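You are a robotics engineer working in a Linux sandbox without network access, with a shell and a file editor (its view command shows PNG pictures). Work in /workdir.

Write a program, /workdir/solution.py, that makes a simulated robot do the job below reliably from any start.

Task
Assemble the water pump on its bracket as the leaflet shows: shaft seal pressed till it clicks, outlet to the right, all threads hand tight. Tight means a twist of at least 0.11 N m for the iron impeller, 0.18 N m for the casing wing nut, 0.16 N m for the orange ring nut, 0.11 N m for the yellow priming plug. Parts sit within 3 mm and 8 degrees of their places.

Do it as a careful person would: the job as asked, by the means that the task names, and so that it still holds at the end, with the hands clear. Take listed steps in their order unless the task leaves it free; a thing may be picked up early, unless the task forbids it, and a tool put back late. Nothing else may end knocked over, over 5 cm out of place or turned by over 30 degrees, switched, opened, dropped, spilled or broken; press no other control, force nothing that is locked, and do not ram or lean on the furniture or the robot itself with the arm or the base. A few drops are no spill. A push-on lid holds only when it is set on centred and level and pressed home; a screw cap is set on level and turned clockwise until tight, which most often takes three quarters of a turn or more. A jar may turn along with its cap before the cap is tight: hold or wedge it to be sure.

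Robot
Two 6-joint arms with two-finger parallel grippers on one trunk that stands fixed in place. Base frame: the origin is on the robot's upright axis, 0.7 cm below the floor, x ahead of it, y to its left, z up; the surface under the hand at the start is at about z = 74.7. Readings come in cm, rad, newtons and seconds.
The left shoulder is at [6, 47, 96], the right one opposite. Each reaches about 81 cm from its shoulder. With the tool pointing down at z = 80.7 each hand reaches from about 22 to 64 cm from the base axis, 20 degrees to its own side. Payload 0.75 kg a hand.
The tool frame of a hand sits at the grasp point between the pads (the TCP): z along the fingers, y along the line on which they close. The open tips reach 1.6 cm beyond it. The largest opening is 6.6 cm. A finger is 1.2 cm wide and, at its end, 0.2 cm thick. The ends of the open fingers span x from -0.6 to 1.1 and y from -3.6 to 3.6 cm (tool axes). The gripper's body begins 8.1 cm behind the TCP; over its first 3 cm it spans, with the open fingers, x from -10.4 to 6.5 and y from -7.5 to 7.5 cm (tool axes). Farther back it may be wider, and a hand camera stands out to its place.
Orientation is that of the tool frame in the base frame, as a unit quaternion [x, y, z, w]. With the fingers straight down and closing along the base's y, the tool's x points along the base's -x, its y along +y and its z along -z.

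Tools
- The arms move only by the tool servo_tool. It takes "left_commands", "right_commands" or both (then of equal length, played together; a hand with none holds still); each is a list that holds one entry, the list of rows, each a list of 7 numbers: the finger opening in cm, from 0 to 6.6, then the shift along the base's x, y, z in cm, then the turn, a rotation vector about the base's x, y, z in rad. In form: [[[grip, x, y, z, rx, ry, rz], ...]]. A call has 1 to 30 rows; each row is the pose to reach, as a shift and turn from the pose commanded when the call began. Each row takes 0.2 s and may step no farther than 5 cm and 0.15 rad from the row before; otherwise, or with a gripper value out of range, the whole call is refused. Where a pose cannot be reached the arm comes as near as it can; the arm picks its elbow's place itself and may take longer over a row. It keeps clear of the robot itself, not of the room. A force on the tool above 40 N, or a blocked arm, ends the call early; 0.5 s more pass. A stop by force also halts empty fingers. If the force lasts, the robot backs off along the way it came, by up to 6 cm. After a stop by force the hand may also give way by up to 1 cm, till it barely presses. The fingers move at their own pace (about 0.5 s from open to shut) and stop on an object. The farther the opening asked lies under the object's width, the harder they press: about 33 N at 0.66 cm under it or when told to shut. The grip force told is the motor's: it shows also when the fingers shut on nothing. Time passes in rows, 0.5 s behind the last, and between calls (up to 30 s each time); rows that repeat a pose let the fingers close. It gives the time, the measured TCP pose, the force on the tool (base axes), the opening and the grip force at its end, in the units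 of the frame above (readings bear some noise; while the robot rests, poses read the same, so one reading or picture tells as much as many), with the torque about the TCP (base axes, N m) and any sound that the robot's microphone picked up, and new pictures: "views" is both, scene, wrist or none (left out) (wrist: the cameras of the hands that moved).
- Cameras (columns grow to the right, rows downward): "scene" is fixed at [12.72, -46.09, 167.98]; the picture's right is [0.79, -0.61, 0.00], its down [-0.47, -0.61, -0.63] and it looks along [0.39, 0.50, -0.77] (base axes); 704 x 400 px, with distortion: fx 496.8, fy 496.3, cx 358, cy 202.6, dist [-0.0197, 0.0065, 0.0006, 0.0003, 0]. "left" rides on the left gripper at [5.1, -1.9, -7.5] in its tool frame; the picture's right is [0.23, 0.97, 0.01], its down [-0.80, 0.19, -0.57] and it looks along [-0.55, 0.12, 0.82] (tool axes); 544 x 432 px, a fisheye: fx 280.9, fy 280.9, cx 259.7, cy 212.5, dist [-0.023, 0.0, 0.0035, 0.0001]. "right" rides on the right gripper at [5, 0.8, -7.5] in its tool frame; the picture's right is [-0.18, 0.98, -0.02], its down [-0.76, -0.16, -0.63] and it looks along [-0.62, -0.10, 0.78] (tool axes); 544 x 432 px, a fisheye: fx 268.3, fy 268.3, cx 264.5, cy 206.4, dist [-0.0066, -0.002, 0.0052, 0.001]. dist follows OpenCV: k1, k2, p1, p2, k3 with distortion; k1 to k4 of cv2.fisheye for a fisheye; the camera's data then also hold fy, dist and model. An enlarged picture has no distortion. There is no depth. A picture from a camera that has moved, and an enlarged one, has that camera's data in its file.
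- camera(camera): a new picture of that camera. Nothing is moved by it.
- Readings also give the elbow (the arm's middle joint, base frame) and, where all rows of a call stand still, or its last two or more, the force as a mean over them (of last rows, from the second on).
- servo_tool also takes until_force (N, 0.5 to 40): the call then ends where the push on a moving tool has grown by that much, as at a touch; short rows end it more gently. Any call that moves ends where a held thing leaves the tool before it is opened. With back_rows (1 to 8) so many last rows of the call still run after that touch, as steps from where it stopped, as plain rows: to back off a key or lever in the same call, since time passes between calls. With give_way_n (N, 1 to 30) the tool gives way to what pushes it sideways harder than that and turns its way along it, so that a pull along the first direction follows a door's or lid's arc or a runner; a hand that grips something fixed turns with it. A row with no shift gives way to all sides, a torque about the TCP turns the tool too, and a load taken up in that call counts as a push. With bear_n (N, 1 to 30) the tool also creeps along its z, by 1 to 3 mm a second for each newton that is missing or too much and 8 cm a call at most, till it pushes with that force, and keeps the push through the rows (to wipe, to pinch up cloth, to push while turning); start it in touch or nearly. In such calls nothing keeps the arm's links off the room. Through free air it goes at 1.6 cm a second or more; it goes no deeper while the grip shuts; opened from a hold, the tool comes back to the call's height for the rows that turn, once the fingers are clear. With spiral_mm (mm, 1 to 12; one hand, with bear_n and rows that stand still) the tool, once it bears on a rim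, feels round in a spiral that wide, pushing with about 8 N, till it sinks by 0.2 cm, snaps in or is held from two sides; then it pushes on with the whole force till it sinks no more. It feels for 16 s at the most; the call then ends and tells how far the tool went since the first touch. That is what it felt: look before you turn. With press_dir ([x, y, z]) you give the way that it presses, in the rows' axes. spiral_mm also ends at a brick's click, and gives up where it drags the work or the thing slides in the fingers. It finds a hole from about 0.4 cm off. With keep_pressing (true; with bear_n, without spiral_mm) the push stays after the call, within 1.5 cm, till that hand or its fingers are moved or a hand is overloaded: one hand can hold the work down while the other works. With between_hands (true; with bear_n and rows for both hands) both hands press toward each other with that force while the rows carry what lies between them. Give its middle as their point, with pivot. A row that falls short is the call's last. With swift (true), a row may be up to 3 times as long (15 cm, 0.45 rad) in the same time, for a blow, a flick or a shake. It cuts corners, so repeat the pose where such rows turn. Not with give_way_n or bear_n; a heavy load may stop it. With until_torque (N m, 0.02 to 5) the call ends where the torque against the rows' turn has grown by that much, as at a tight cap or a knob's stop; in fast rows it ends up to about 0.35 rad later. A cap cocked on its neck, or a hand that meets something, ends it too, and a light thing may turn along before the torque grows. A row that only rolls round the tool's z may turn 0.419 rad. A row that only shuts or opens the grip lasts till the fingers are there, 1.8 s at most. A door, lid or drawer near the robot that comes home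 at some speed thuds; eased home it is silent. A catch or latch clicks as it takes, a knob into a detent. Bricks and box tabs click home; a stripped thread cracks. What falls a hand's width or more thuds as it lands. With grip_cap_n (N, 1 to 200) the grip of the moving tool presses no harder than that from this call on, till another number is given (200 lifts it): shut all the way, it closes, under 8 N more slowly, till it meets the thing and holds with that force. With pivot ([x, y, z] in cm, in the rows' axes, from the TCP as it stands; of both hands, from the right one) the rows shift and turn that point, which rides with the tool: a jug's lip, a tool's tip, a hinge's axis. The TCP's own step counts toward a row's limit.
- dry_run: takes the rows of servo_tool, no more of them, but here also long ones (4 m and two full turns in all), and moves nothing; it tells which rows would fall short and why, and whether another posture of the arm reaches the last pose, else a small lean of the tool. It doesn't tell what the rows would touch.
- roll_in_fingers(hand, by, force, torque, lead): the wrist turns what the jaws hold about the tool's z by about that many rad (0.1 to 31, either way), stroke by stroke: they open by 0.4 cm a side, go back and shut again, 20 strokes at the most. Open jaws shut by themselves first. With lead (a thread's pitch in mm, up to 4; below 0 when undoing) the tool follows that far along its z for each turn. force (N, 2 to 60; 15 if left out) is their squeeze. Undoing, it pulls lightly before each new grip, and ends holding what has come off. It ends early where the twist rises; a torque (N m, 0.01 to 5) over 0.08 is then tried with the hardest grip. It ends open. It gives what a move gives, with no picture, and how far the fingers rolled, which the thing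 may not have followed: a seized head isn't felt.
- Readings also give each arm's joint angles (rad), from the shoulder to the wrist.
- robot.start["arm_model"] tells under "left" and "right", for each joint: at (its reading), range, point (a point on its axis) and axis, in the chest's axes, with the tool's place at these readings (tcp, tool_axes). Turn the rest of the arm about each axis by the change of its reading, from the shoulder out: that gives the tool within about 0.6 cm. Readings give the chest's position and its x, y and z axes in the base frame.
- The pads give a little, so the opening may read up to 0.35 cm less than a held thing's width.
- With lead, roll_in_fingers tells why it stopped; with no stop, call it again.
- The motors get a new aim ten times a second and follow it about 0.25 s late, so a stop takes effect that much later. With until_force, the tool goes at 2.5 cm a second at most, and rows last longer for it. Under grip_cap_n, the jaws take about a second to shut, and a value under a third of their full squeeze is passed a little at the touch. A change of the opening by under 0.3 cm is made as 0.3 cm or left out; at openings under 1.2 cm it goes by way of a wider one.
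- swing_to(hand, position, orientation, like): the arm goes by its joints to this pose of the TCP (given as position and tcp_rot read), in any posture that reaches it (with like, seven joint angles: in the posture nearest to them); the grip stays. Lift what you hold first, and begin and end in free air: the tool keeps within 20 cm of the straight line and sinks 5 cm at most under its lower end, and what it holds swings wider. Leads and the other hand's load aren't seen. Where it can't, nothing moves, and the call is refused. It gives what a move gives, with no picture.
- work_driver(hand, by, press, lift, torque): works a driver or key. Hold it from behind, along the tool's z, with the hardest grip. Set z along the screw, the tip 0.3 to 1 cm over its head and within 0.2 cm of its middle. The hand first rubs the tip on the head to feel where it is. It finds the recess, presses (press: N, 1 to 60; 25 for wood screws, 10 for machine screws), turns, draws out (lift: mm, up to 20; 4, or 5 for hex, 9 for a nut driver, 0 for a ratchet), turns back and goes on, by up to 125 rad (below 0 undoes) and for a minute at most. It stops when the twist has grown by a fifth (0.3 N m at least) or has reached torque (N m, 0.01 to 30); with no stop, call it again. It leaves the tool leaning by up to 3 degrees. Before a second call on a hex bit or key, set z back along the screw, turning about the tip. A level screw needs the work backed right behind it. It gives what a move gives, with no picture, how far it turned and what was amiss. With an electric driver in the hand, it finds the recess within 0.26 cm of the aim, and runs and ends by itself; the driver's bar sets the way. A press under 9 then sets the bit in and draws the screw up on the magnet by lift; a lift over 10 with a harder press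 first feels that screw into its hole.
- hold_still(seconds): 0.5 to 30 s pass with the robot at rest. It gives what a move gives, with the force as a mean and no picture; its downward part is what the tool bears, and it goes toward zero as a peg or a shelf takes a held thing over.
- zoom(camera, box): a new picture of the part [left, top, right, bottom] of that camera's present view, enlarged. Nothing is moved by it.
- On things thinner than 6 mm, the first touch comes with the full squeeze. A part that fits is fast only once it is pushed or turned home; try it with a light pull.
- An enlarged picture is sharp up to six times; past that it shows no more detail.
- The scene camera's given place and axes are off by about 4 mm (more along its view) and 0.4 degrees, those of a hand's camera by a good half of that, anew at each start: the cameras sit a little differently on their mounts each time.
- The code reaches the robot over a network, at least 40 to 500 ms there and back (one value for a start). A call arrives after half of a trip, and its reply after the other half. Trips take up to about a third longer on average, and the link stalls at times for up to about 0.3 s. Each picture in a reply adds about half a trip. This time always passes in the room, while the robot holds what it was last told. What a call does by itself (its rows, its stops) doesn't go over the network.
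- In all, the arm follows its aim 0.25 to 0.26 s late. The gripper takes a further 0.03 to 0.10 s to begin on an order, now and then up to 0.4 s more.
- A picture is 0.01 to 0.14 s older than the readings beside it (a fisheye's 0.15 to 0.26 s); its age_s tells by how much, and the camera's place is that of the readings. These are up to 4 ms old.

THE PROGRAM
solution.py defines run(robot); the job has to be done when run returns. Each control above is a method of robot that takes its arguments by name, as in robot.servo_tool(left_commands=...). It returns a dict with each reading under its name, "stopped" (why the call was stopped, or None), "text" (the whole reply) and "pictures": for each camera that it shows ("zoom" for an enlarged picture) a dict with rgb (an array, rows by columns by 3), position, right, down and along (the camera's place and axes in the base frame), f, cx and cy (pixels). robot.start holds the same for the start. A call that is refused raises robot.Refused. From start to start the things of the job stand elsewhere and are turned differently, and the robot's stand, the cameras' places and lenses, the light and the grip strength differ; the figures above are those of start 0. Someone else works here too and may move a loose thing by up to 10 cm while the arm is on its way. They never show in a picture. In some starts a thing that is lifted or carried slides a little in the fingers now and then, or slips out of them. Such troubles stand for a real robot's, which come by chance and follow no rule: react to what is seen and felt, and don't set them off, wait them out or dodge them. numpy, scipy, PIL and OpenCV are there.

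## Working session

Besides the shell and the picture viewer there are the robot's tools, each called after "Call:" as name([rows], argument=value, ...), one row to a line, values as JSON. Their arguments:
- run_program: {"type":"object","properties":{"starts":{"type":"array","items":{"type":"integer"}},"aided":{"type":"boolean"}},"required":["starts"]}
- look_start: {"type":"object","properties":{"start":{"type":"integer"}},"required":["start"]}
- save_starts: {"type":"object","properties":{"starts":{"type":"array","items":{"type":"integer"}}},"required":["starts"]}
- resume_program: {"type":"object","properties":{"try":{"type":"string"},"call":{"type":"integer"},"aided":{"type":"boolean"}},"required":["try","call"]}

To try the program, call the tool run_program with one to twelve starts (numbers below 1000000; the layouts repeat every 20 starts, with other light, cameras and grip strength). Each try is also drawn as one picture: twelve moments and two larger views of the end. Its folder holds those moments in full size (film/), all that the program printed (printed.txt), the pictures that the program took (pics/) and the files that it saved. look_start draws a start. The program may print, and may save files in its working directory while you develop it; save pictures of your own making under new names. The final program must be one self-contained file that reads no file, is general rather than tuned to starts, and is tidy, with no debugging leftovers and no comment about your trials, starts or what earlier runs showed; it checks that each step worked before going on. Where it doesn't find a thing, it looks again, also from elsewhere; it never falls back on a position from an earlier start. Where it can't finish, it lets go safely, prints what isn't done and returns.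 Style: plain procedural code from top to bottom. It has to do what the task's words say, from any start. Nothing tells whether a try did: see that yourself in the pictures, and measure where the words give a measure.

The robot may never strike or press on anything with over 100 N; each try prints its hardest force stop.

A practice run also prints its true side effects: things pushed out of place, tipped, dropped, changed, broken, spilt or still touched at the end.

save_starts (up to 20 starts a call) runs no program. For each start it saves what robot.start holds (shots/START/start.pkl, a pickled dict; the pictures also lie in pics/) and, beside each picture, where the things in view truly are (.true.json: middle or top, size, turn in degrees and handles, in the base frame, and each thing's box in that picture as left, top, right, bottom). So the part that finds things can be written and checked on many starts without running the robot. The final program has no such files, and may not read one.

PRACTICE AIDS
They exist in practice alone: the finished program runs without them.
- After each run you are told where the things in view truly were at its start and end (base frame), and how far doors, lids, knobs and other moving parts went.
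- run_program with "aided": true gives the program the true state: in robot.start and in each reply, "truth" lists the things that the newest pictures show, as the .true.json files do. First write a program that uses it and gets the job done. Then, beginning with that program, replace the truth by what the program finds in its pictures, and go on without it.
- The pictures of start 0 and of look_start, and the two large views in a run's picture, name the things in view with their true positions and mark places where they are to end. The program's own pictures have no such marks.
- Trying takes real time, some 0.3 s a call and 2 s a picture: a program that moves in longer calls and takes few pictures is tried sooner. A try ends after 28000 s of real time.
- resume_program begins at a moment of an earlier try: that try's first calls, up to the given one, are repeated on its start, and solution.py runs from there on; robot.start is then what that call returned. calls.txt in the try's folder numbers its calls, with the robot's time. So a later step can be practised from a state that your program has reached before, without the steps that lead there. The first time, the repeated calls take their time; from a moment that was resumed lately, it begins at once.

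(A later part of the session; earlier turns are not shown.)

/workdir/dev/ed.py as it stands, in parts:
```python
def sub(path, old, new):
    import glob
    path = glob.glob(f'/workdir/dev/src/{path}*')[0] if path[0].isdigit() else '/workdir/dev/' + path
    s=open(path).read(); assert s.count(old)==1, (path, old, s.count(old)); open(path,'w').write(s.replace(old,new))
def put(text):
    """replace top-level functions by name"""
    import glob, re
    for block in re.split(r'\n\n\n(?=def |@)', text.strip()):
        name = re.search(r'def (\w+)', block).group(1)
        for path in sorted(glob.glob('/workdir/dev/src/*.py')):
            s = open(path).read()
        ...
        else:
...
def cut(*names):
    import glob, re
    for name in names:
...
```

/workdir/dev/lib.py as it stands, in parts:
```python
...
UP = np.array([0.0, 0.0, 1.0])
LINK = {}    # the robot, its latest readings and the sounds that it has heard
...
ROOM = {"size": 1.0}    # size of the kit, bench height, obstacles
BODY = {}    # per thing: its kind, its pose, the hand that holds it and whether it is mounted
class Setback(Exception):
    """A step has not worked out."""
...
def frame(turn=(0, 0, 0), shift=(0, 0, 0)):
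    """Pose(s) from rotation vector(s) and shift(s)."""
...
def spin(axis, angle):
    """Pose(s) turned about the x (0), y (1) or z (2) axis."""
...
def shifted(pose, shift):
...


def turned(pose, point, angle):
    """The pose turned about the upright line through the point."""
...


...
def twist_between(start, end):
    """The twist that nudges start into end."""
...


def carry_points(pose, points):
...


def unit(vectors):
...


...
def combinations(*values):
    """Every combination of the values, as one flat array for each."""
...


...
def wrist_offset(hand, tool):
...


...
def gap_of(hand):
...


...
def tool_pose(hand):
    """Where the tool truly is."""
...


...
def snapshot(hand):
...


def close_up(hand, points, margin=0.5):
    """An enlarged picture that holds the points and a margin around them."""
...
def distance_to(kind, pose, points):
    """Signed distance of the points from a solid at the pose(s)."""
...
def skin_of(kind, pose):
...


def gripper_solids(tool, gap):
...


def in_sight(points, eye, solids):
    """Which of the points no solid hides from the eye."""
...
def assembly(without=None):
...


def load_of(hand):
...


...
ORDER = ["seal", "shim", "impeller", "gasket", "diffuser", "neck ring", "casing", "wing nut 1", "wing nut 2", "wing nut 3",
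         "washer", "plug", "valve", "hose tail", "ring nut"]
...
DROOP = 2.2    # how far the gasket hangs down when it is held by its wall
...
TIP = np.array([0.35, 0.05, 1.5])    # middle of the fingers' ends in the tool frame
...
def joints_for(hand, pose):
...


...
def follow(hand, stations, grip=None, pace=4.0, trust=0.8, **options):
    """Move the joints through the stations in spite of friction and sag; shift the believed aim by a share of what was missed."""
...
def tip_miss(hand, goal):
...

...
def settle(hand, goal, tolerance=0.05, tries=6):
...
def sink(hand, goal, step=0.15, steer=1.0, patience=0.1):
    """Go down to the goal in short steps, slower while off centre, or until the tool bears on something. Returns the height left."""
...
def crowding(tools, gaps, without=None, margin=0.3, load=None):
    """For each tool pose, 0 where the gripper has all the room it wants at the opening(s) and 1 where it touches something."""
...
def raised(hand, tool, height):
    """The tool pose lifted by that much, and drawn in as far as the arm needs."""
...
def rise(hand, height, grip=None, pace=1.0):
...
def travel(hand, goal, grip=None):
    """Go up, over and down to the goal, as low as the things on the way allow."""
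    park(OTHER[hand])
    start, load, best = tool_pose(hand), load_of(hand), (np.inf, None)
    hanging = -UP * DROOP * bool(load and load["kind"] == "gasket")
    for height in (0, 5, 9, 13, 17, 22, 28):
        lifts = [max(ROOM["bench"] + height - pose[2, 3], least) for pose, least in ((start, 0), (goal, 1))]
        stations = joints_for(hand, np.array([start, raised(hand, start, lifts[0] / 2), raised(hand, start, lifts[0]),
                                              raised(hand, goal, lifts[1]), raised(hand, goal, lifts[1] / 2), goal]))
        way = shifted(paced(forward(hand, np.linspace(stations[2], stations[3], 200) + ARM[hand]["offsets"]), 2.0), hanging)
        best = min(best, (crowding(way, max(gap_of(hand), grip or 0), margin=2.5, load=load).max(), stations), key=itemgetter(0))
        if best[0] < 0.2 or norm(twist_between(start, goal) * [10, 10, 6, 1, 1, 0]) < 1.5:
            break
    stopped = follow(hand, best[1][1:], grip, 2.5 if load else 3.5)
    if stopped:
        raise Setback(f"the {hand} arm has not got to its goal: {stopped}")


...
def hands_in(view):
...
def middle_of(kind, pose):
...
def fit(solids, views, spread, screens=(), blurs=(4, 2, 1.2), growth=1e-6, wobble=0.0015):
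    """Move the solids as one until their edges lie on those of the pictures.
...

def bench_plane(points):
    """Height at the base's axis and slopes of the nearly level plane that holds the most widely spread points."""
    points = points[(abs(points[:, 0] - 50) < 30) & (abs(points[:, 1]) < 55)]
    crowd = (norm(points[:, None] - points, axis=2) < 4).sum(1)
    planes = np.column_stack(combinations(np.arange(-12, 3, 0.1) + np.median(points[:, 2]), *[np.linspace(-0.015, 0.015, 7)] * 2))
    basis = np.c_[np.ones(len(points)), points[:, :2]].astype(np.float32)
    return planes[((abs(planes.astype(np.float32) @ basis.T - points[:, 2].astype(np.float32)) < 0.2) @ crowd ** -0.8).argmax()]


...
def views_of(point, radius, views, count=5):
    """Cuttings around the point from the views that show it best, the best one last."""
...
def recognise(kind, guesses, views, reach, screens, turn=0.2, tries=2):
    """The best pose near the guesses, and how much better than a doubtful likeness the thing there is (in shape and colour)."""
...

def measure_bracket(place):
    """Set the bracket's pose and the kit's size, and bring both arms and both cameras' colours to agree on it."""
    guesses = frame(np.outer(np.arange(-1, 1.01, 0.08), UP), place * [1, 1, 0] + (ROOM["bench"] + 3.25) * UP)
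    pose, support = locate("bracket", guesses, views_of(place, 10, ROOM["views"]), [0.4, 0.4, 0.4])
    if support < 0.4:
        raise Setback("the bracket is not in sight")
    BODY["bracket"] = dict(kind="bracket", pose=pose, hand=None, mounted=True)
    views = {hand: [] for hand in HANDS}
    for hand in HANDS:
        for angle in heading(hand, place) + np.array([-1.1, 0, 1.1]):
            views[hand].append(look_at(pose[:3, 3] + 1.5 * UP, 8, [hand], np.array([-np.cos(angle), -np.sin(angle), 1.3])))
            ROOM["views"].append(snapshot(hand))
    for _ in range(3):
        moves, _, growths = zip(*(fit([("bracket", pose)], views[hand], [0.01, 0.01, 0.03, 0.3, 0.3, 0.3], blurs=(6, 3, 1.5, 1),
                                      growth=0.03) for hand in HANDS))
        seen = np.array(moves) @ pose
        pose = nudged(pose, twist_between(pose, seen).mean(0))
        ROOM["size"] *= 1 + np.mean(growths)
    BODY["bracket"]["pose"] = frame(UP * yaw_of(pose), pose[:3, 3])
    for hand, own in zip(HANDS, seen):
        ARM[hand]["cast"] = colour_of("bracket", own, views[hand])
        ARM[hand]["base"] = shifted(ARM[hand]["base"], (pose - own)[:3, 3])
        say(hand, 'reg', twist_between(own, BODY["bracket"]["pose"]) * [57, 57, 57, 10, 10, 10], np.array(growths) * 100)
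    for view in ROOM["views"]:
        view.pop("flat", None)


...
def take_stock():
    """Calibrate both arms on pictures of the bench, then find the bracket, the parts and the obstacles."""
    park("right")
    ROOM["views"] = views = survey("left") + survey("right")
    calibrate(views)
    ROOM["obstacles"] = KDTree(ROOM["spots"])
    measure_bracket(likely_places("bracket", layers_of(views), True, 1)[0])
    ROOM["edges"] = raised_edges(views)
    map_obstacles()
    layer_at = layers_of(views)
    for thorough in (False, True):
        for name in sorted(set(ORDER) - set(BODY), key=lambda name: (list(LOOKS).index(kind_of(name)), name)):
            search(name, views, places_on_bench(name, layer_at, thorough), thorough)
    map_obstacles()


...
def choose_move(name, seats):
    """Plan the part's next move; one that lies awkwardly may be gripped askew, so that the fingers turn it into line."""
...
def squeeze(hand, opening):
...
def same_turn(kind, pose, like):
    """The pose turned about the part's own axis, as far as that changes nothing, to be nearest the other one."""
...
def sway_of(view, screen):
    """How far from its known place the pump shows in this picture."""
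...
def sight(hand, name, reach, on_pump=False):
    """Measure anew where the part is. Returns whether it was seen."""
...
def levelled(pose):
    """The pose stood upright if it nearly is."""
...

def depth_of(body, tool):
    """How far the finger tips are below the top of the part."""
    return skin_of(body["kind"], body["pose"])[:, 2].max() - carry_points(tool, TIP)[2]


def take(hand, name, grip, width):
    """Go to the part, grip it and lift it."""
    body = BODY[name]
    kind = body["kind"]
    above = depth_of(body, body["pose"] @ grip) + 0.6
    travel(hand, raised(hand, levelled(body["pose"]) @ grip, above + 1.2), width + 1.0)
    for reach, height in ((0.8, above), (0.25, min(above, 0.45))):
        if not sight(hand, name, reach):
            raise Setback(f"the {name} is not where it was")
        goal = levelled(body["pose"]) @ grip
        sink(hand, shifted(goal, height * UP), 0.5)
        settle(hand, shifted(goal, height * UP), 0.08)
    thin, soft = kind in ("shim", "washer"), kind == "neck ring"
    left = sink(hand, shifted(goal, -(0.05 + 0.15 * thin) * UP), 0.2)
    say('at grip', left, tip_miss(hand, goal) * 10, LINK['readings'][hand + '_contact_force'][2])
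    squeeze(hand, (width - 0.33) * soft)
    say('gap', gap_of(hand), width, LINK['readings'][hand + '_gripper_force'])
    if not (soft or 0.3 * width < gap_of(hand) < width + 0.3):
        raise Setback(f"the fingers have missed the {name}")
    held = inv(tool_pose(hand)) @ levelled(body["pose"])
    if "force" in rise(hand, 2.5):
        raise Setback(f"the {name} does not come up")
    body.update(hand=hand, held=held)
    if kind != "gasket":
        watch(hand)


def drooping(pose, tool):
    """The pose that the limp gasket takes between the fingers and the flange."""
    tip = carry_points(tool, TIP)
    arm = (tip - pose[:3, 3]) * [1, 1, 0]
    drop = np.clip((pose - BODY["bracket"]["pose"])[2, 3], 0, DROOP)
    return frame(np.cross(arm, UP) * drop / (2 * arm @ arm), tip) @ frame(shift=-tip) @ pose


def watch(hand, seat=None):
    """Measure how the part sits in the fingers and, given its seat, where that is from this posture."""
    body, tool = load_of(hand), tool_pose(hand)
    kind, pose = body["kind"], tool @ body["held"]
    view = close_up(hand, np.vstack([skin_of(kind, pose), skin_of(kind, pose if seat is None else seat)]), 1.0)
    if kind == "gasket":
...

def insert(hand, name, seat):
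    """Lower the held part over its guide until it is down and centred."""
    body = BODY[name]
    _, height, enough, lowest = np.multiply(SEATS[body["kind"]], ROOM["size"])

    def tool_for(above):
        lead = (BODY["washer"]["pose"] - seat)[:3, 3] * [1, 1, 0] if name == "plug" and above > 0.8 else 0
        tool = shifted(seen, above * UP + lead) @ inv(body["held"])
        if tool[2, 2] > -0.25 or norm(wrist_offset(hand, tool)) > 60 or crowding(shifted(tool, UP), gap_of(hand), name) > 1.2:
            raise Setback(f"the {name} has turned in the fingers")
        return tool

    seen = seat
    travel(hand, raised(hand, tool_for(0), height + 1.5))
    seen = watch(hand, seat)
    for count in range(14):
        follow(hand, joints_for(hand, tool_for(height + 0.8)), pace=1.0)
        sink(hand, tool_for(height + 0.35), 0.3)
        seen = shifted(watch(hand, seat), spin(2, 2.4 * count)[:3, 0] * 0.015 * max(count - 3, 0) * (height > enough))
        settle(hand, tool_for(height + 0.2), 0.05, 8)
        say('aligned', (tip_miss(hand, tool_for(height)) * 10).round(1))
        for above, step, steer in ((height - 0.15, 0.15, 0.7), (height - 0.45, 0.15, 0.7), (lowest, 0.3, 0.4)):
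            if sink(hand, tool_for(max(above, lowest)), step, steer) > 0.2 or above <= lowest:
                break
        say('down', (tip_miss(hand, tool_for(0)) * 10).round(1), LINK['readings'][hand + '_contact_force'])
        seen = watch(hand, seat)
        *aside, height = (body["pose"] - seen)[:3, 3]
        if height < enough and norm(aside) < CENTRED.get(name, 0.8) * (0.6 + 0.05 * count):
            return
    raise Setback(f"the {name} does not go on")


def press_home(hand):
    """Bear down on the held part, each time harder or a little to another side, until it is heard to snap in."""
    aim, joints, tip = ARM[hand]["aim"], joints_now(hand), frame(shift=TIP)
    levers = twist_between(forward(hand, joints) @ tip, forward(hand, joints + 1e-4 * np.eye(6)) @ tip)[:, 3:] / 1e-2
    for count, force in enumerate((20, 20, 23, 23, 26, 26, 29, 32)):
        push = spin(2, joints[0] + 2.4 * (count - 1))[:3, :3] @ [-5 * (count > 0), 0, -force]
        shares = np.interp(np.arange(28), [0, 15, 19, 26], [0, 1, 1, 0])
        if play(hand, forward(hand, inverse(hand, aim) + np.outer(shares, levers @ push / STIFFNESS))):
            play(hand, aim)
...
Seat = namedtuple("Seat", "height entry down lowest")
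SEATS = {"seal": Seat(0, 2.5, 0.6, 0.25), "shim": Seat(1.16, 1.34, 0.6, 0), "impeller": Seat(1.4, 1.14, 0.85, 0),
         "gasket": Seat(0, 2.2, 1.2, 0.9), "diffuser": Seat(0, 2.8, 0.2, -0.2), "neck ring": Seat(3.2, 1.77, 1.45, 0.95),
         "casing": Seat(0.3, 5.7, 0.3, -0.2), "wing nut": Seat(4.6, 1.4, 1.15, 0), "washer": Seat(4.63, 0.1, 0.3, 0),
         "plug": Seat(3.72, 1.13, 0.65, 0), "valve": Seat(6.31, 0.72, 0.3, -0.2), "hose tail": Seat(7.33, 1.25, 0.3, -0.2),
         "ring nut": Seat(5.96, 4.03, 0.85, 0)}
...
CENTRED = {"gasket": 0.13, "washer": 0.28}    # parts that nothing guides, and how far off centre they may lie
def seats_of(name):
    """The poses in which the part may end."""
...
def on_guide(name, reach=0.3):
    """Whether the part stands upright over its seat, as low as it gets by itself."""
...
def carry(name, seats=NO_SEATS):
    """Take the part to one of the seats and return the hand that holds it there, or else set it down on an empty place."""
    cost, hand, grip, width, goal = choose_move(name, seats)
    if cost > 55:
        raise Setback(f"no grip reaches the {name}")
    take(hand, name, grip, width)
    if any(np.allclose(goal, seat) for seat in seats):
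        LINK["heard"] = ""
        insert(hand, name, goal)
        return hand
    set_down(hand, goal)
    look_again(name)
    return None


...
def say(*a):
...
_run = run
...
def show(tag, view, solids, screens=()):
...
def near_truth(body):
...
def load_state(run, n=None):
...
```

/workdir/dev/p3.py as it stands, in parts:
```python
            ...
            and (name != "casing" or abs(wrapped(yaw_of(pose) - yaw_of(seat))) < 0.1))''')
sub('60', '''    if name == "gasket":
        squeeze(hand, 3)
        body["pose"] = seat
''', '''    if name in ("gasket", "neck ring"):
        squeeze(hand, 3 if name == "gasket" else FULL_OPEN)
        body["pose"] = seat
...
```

View /workdir/dev/m.png

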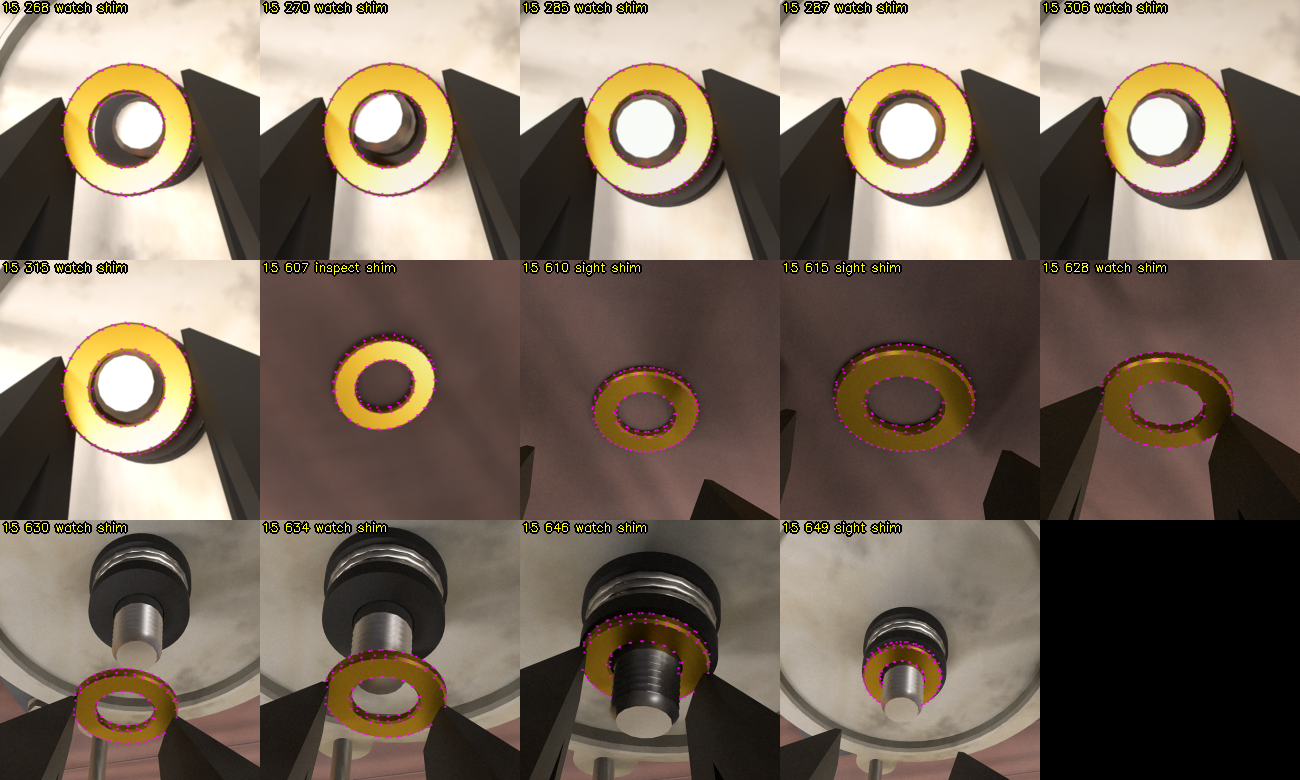

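```bash
cd /workdir/dev; cat > p4.py <<'E'
from ed import *
cut('drooping')
put('''def depth_of(body, tool):
    """How far the finger tips are below the top of the part."""
    return skin_of(body["kind"], body["pose"])[:, 2].max() - carry_points(tool, TIP)[2]


def way_out(body):
    """The shift by which a part that lies under an overhang of the pump comes free of it."""
    offset = middle_of(body["kind"], body["pose"]) - BODY["bracket"]["pose"][:3, 3]
    column = np.vstack(skin_of(body["kind"], body["pose"])[::2] + np.arange(1, 10, 0.5)[:, None, None] * UP)
    shifts = np.outer(np.arange(0, 4.1, 0.5), unit(offset * [1, 1, 0])) * (body["pose"][2, 3] < ROOM["bench"] + 2)
    return max(shifts, key=lambda shift: min(0.6, *(distance_to(*piece, column + shift).min() for piece in assembly())))''')
put('''def take(hand, name, grip, width):
    """Go to the part, grip it and lift it."""
    body = BODY[name]
    kind = body["kind"]
    thin, soft = kind in ("shim", "washer"), kind == "neck ring"
    above = depth_of(body, body["pose"] @ grip) + 0.6
    travel(hand, raised(hand, levelled(body["pose"]) @ grip, above + 1.2), width + 1.0)
    for reach, height in ((0.8, above), (0.25, min(above, 0.45))):
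        if not sight(hand, name, reach):
            raise Setback(f"the {name} is not where it was")
        goal = levelled(body["pose"]) @ grip
        sink(hand, shifted(goal, height * UP), 0.5)
        settle(hand, shifted(goal, height * UP), 0.08)
    for last in (False, False, True):
        if sink(hand, shifted(goal, -(0.05 + 0.15 * thin) * UP), 0.2) > 0.1 * thin - 0.28 or last:
            break
        say('overshot', tip_miss(hand, goal) * 10)
        rise(hand, 1.2)
    say('at grip', tip_miss(hand, goal) * 10, LINK['readings'][hand + '_contact_force'][2])
    squeeze(hand, (width - 0.33) * soft)
    say('gap', gap_of(hand), width, LINK['readings'][hand + '_gripper_force'])
    if not (soft or 0.3 * width < gap_of(hand) < width + 0.3):
        raise Setback(f"the fingers have missed the {name}")
    held, shift = inv(tool_pose(hand)) @ levelled(body["pose"]), way_out(body)
    if shift.any():
        say('way out', shift)
        follow(hand, joints_for(hand, shifted(tool_pose(hand), 0.7 * UP + np.outer([0.2, 1], shift))), pace=1.0)
    if "force" in rise(hand, 2.5) or gap_of(hand) < 0.15:
        raise Setback(f"the {name} does not come up")
    body.update(hand=hand, held=held)
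    if kind != "gasket":
        watch(hand)


def watch(hand, seat=None):
    """Measure how the part sits in the fingers and, given its seat, where that is from this posture."""
    body, tool = load_of(hand), tool_pose(hand)
    kind, pose = body["kind"], tool @ body["held"]
    view = close_up(hand, np.vstack([skin_of(kind, pose), skin_of(kind, pose if seat is None else seat)]), 1.0)
    found, likeness = recognise(kind, pose, [view], [0.6 if kind == "neck ring" else 0.3] * 2 + [0.3], assembly(), 0.1)
    if likeness < -0.05:
        hinge = tool @ frame(shift=TIP)
        guesses = [turned(hinge @ spin(1, tilt) @ inv(hinge) @ pose, hinge[:3, 3], turn)
                   for tilt, turn in zip(*combinations(np.arange(-0.8, 0.9, 0.2), [-0.35, 0, 0.35]))]
        slipped, better = recognise(kind, guesses, [view], [0.8, 0.8, 0.8], assembly(), 0.15, 4)
        if better > likeness + 0.03:
            found, likeness = slipped, better
    found = same_turn(kind, fit([(kind, found)], [view], np.repeat([0.05, 0.1], 3), assembly(), (2, 1.2))[0] @ found, pose)
    play_left = max(distance_to(*finger, skin_of(kind, found)).min() for finger in gripper_solids(tool, gap_of(hand))[:2])
    change = twist_between(body['held'], inv(tool) @ found) * [57, 57, 57, 10, 10, 10]; show('watch', view, [(kind, found)], assembly())
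    if seat is None or likeness < -0.25 or play_left > 0.45: say('watch', change.round(1), likeness, play_left)
    if likeness < -0.25 or play_left > 0.45 or gap_of(hand) < 0.15:
        raise Setback(f"the {kind} is not seen in the fingers")
    body.update(pose=found, held=inv(tool) @ found)
    if seat is None:
        return None
    seen = sway_of(view, (kind, found)) @ seat
    say('watch', change.round(1), likeness, 'sway', ((seen - seat)[:3, 3] * 10).round(1), 'off', (twist_between(seen, found) * [57, 57, 57, 10, 10, 10]).round(1))
    if kind == "plug" and in_sight(skin_of("washer", BODY["washer"]["pose"]), view["pose"][:3, 3],
                                   [(kind, found), *hands_in(view)]).mean() > 0.5:
        if not (sight(hand, "washer", 0.4, True) and on_guide("washer", 0.45)):
            raise Setback("the washer has shifted")
        say('washer', (BODY["washer"]["pose"] - seats_of('washer')[0])[:3, 3] * 10)
    return seen''')
put('''def insert(hand, name, seat):
    """Lower the held part over its guide until it is down and centred."""
    body = BODY[name]
    _, height, enough, lowest = np.multiply(SEATS[body["kind"]], ROOM["size"])

    def tool_for(above):
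        lead = (BODY["washer"]["pose"] - seat)[:3, 3] * [1, 1, 0] if name == "plug" and above > 0.8 else 0
        tool = shifted(seen, above * UP + lead) @ inv(body["held"])
        if tool[2, 2] > -0.25 or norm(wrist_offset(hand, tool)) > 60 or crowding(shifted(tool, 1.2 * UP), gap_of(hand), name) > 1.2:
            raise Setback(f"the {name} has turned in the fingers")
        return tool

    seen = seat
    travel(hand, raised(hand, tool_for(lowest), height + 1.5 - lowest))
    seen = watch(hand, seat)
    for count in range(12):
        follow(hand, joints_for(hand, tool_for(height + 0.8)), pace=1.0)
        sink(hand, tool_for(height + 0.35), 0.3)
        seen = shifted(watch(hand, seat), spin(2, 2.4 * count)[:3, 0] * 0.015 * max(count - 3, 0) * (height > enough))
        settle(hand, tool_for(height + 0.2), 0.05, 8)
        say('aligned', (tip_miss(hand, tool_for(height)) * 10).round(1))
        for above, step, steer in ((height - 0.15, 0.15, 0.7), (height - 0.45, 0.15, 0.7), (lowest, 0.3, 0.4)):
            if sink(hand, tool_for(max(above, lowest)), step, steer) > 0.2 or above <= lowest:
                break
        say('down', (tip_miss(hand, tool_for(lowest)) * 10).round(1), LINK['readings'][hand + '_contact_force'], near_truth(body))
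        if name == "neck ring":    # it bends over the neck, and drops into place once it is let go
            return
        seen = watch(hand, seat)
        *aside, height = (body["pose"] - seen)[:3, 3]
        if height < enough and norm(aside) < CENTRED.get(name, 0.8) * (0.6 + 0.05 * count):
            return
    raise Setback(f"the {name} does not go on")


def lay_gasket(hand, seat):
    """Lower the limp gasket between the studs, land its far side beyond the lip and draw it back against it."""
    tool = seat @ inv(BODY["gasket"]["held"])
    across = unit((seat[:3, 3] - carry_points(tool, TIP)) * [1, 1, 0])
    travel(hand, raised(hand, tool, 7.5 + DROOP))
    for height, lead, step in ((6.3 + DROOP, 0.1, 0.5), (1 + DROOP, 0.25, 0.7), (DROOP, 0.4, 0.3), (1.4, 0.1, 0.25), (0.9, 0, 0.25)):
        goal = raised(hand, shifted(tool, lead * across), height)
        sink(hand, goal, step)
        say('gasket', height, tip_miss(hand, goal) * 10, near_truth(dict(BODY['gasket'], pose=seat)))
        if gap_of(hand) < 0.15:
            raise Setback("the gasket has slipped out")
        if height == 1 + DROOP:
            tool = sway_of(close_up(hand, skin_of("gasket", seat), 1.0), ("gasket", shifted(seat, DROOP * UP))) @ tool''')
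sub('60', '''        insert(hand, name, goal)
        return hand''', '''        if name == "gasket":
            lay_gasket(hand, goal)
        else:
            insert(hand, name, goal)
        return hand''')
sub('60', '"gasket": Seat(0, 2.2, 1.2, 0.9)', '"gasket": Seat(0, 4.5, 1.2, 0.9)')
sub('60', '"shim": Seat(1.16, 1.34, 0.6, 0)', '"shim": Seat(1.16, 1.34, 0.85, 0)')
sub('20', '''    if stopped:
        raise Setback(f"the {hand} arm has not got''', '''    if "left the tool" in stopped and gap_of(hand) > 0.15:    # a soft part that is held lightly can seem lost
        travel(hand, goal, grip)
    elif stopped:
        raise Setback(f"the {hand} arm has not got''')
put('''def bench_plane(points):
    """Height at the base's axis and slopes of the nearly level plane that holds the most widely spread points."""
    points = points[(abs(points[:, 0] - 50) < 30) & (abs(points[:, 1]) < 55)]
    weights = KDTree(points).query_ball_point(points, 4, return_length=True) ** -0.8
    planes = np.column_stack(combinations(np.arange(-12, 3, 0.1) + np.median(points[:, 2]), *[np.linspace(-0.015, 0.015, 7)] * 2))
    return max(planes, key=lambda plane: (abs(plane[0] + points[:, :2] @ plane[1:] - points[:, 2]) < 0.2) @ weights)''')
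sub('38', 'def measure_bracket(place):', 'def measure_bracket(place, overviews):')
sub('38', 'views_of(place, 10, ROOM["views"])', 'views_of(place, 10, overviews)')
sub('38', 'ROOM["views"].append(snapshot(hand))', 'overviews.append(snapshot(hand))')
sub('38', 'for view in ROOM["views"]:', 'for view in overviews:')
sub('38', 'ROOM["views"] = views = survey', 'views = survey')
sub('38', 'True, 1)[0])', 'True, 1)[0], views)')
E
python3 p4.py; grep -n 'ROOM\["views"\]' src/*; cat > e10.py <<'E'
_attempt = attempt
FAILS = {}
def attempt(step, *arguments):
    try: ok = _attempt(step, *arguments)
    except Exception:
        say('Error', traceback.format_exc()); ok = False
    if not ok and step in (mount, find_again):
        name = arguments[0]; FAILS[name] = FAILS.get(name, 0) + 1
        if FAILS[name] >= 4 and name != 'casing':
            say('SETBACK SKIPPED', name); print('skipped', name); _attempt(free_hands); ORDER.remove(name)
            if name == 'washer': ORDER.remove('plug')
    return ok
def experiment(robot):
    global PATIENCE
    PATIENCE = 4800
    _run(robot)
E
./b e10; cat > t.py <<'E'
from lib import *
load_state('/workdir/runs/023_start11', 310)
t=time.time()
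for n,b in BODY.items():
    if not b['mounted']: print(n, way_out(b), end='; ')
print(time.time()-t)
load_state('/workdir/runs/023_start17', 770)
c,hand,grip,w,goal=choose_move('neck ring',seats_of('neck ring'))
print([crowding(shifted(goal@grip,h*UP),0.3,'neck ring') for h in (1,1.5,2,2.15)])
print(bench_plane(ROOM['spots']), ROOM['bench'])
for s,n in ((11,603),(13,462),(15,863),(3,529),(8,520)):
    load_state(f'/workdir/runs/023_start{s}', n); choose_move('gasket',seats_of('gasket'))
E
python3 t.py
```

```text
casing [0. 0. 0.]; diffuser [-0. -0. -0.]; gasket [ 0. -0. -0.]; impeller [ 2.77 -2.13 -0.  ]; ring nut [-0.  0. -0.]; neck ring [-0.  0. -0.]; hose tail [-0.  0. -0.]; valve [ 0.  0. -0.]; washer [-0. -0. -0.]; plug [ 0.46  0.2  -0.  ]; wing nut 1 [-0.  0. -0.]; wing nut 2 [-0. -0. -0.]; 0.6212942600250244
plan neck ring 0.00 ('left', True, array([34., 34.]), np.float64(0.6)) 3.16 checks 70
[np.float64(1.2503809740259377), np.float64(0.8570410837552226), np.float64(0.0), np.float64(0.0)]
[74.77 -0.    0.  ] 74.50762328601317
plan gasket 0.00 ('right', True, array([34., 34.]), np.float64(0.6)) 4.42 checks 147
plan gasket 0.00 ('right', True, array([12., 11.]), np.float64(0.6)) 1.94 checks 260
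plan gasket 0.00 ('right', True, array([40., 40.]), np.float64(0.6)) 4.77 checks 100
plan gasket 0.00 ('right', True, array([6., 6.]), np.float64(0.6)) 1.31 checks 367
plan gasket 0.00 ('right', True, array([27., 29.]), np.float64(0.6)) 3.39 checks 166
```

```bash
cd /workdir/dev; python3 - <<'E'
from ed import *
sub('45', '''        if name == "neck ring":    # it bends over the neck, and drops into place once it is let go
            return''', '''        if name == "neck ring" and tip_miss(hand, tool_for(enough))[2] > 0:
            return    # it bends over the neck, and drops into place once it is let go''')
E
./b e10; pkill vmstat; (vmstat -n 60 400 > /tmp/vm.txt 2>&1 &)
```

```text
(no output)
```

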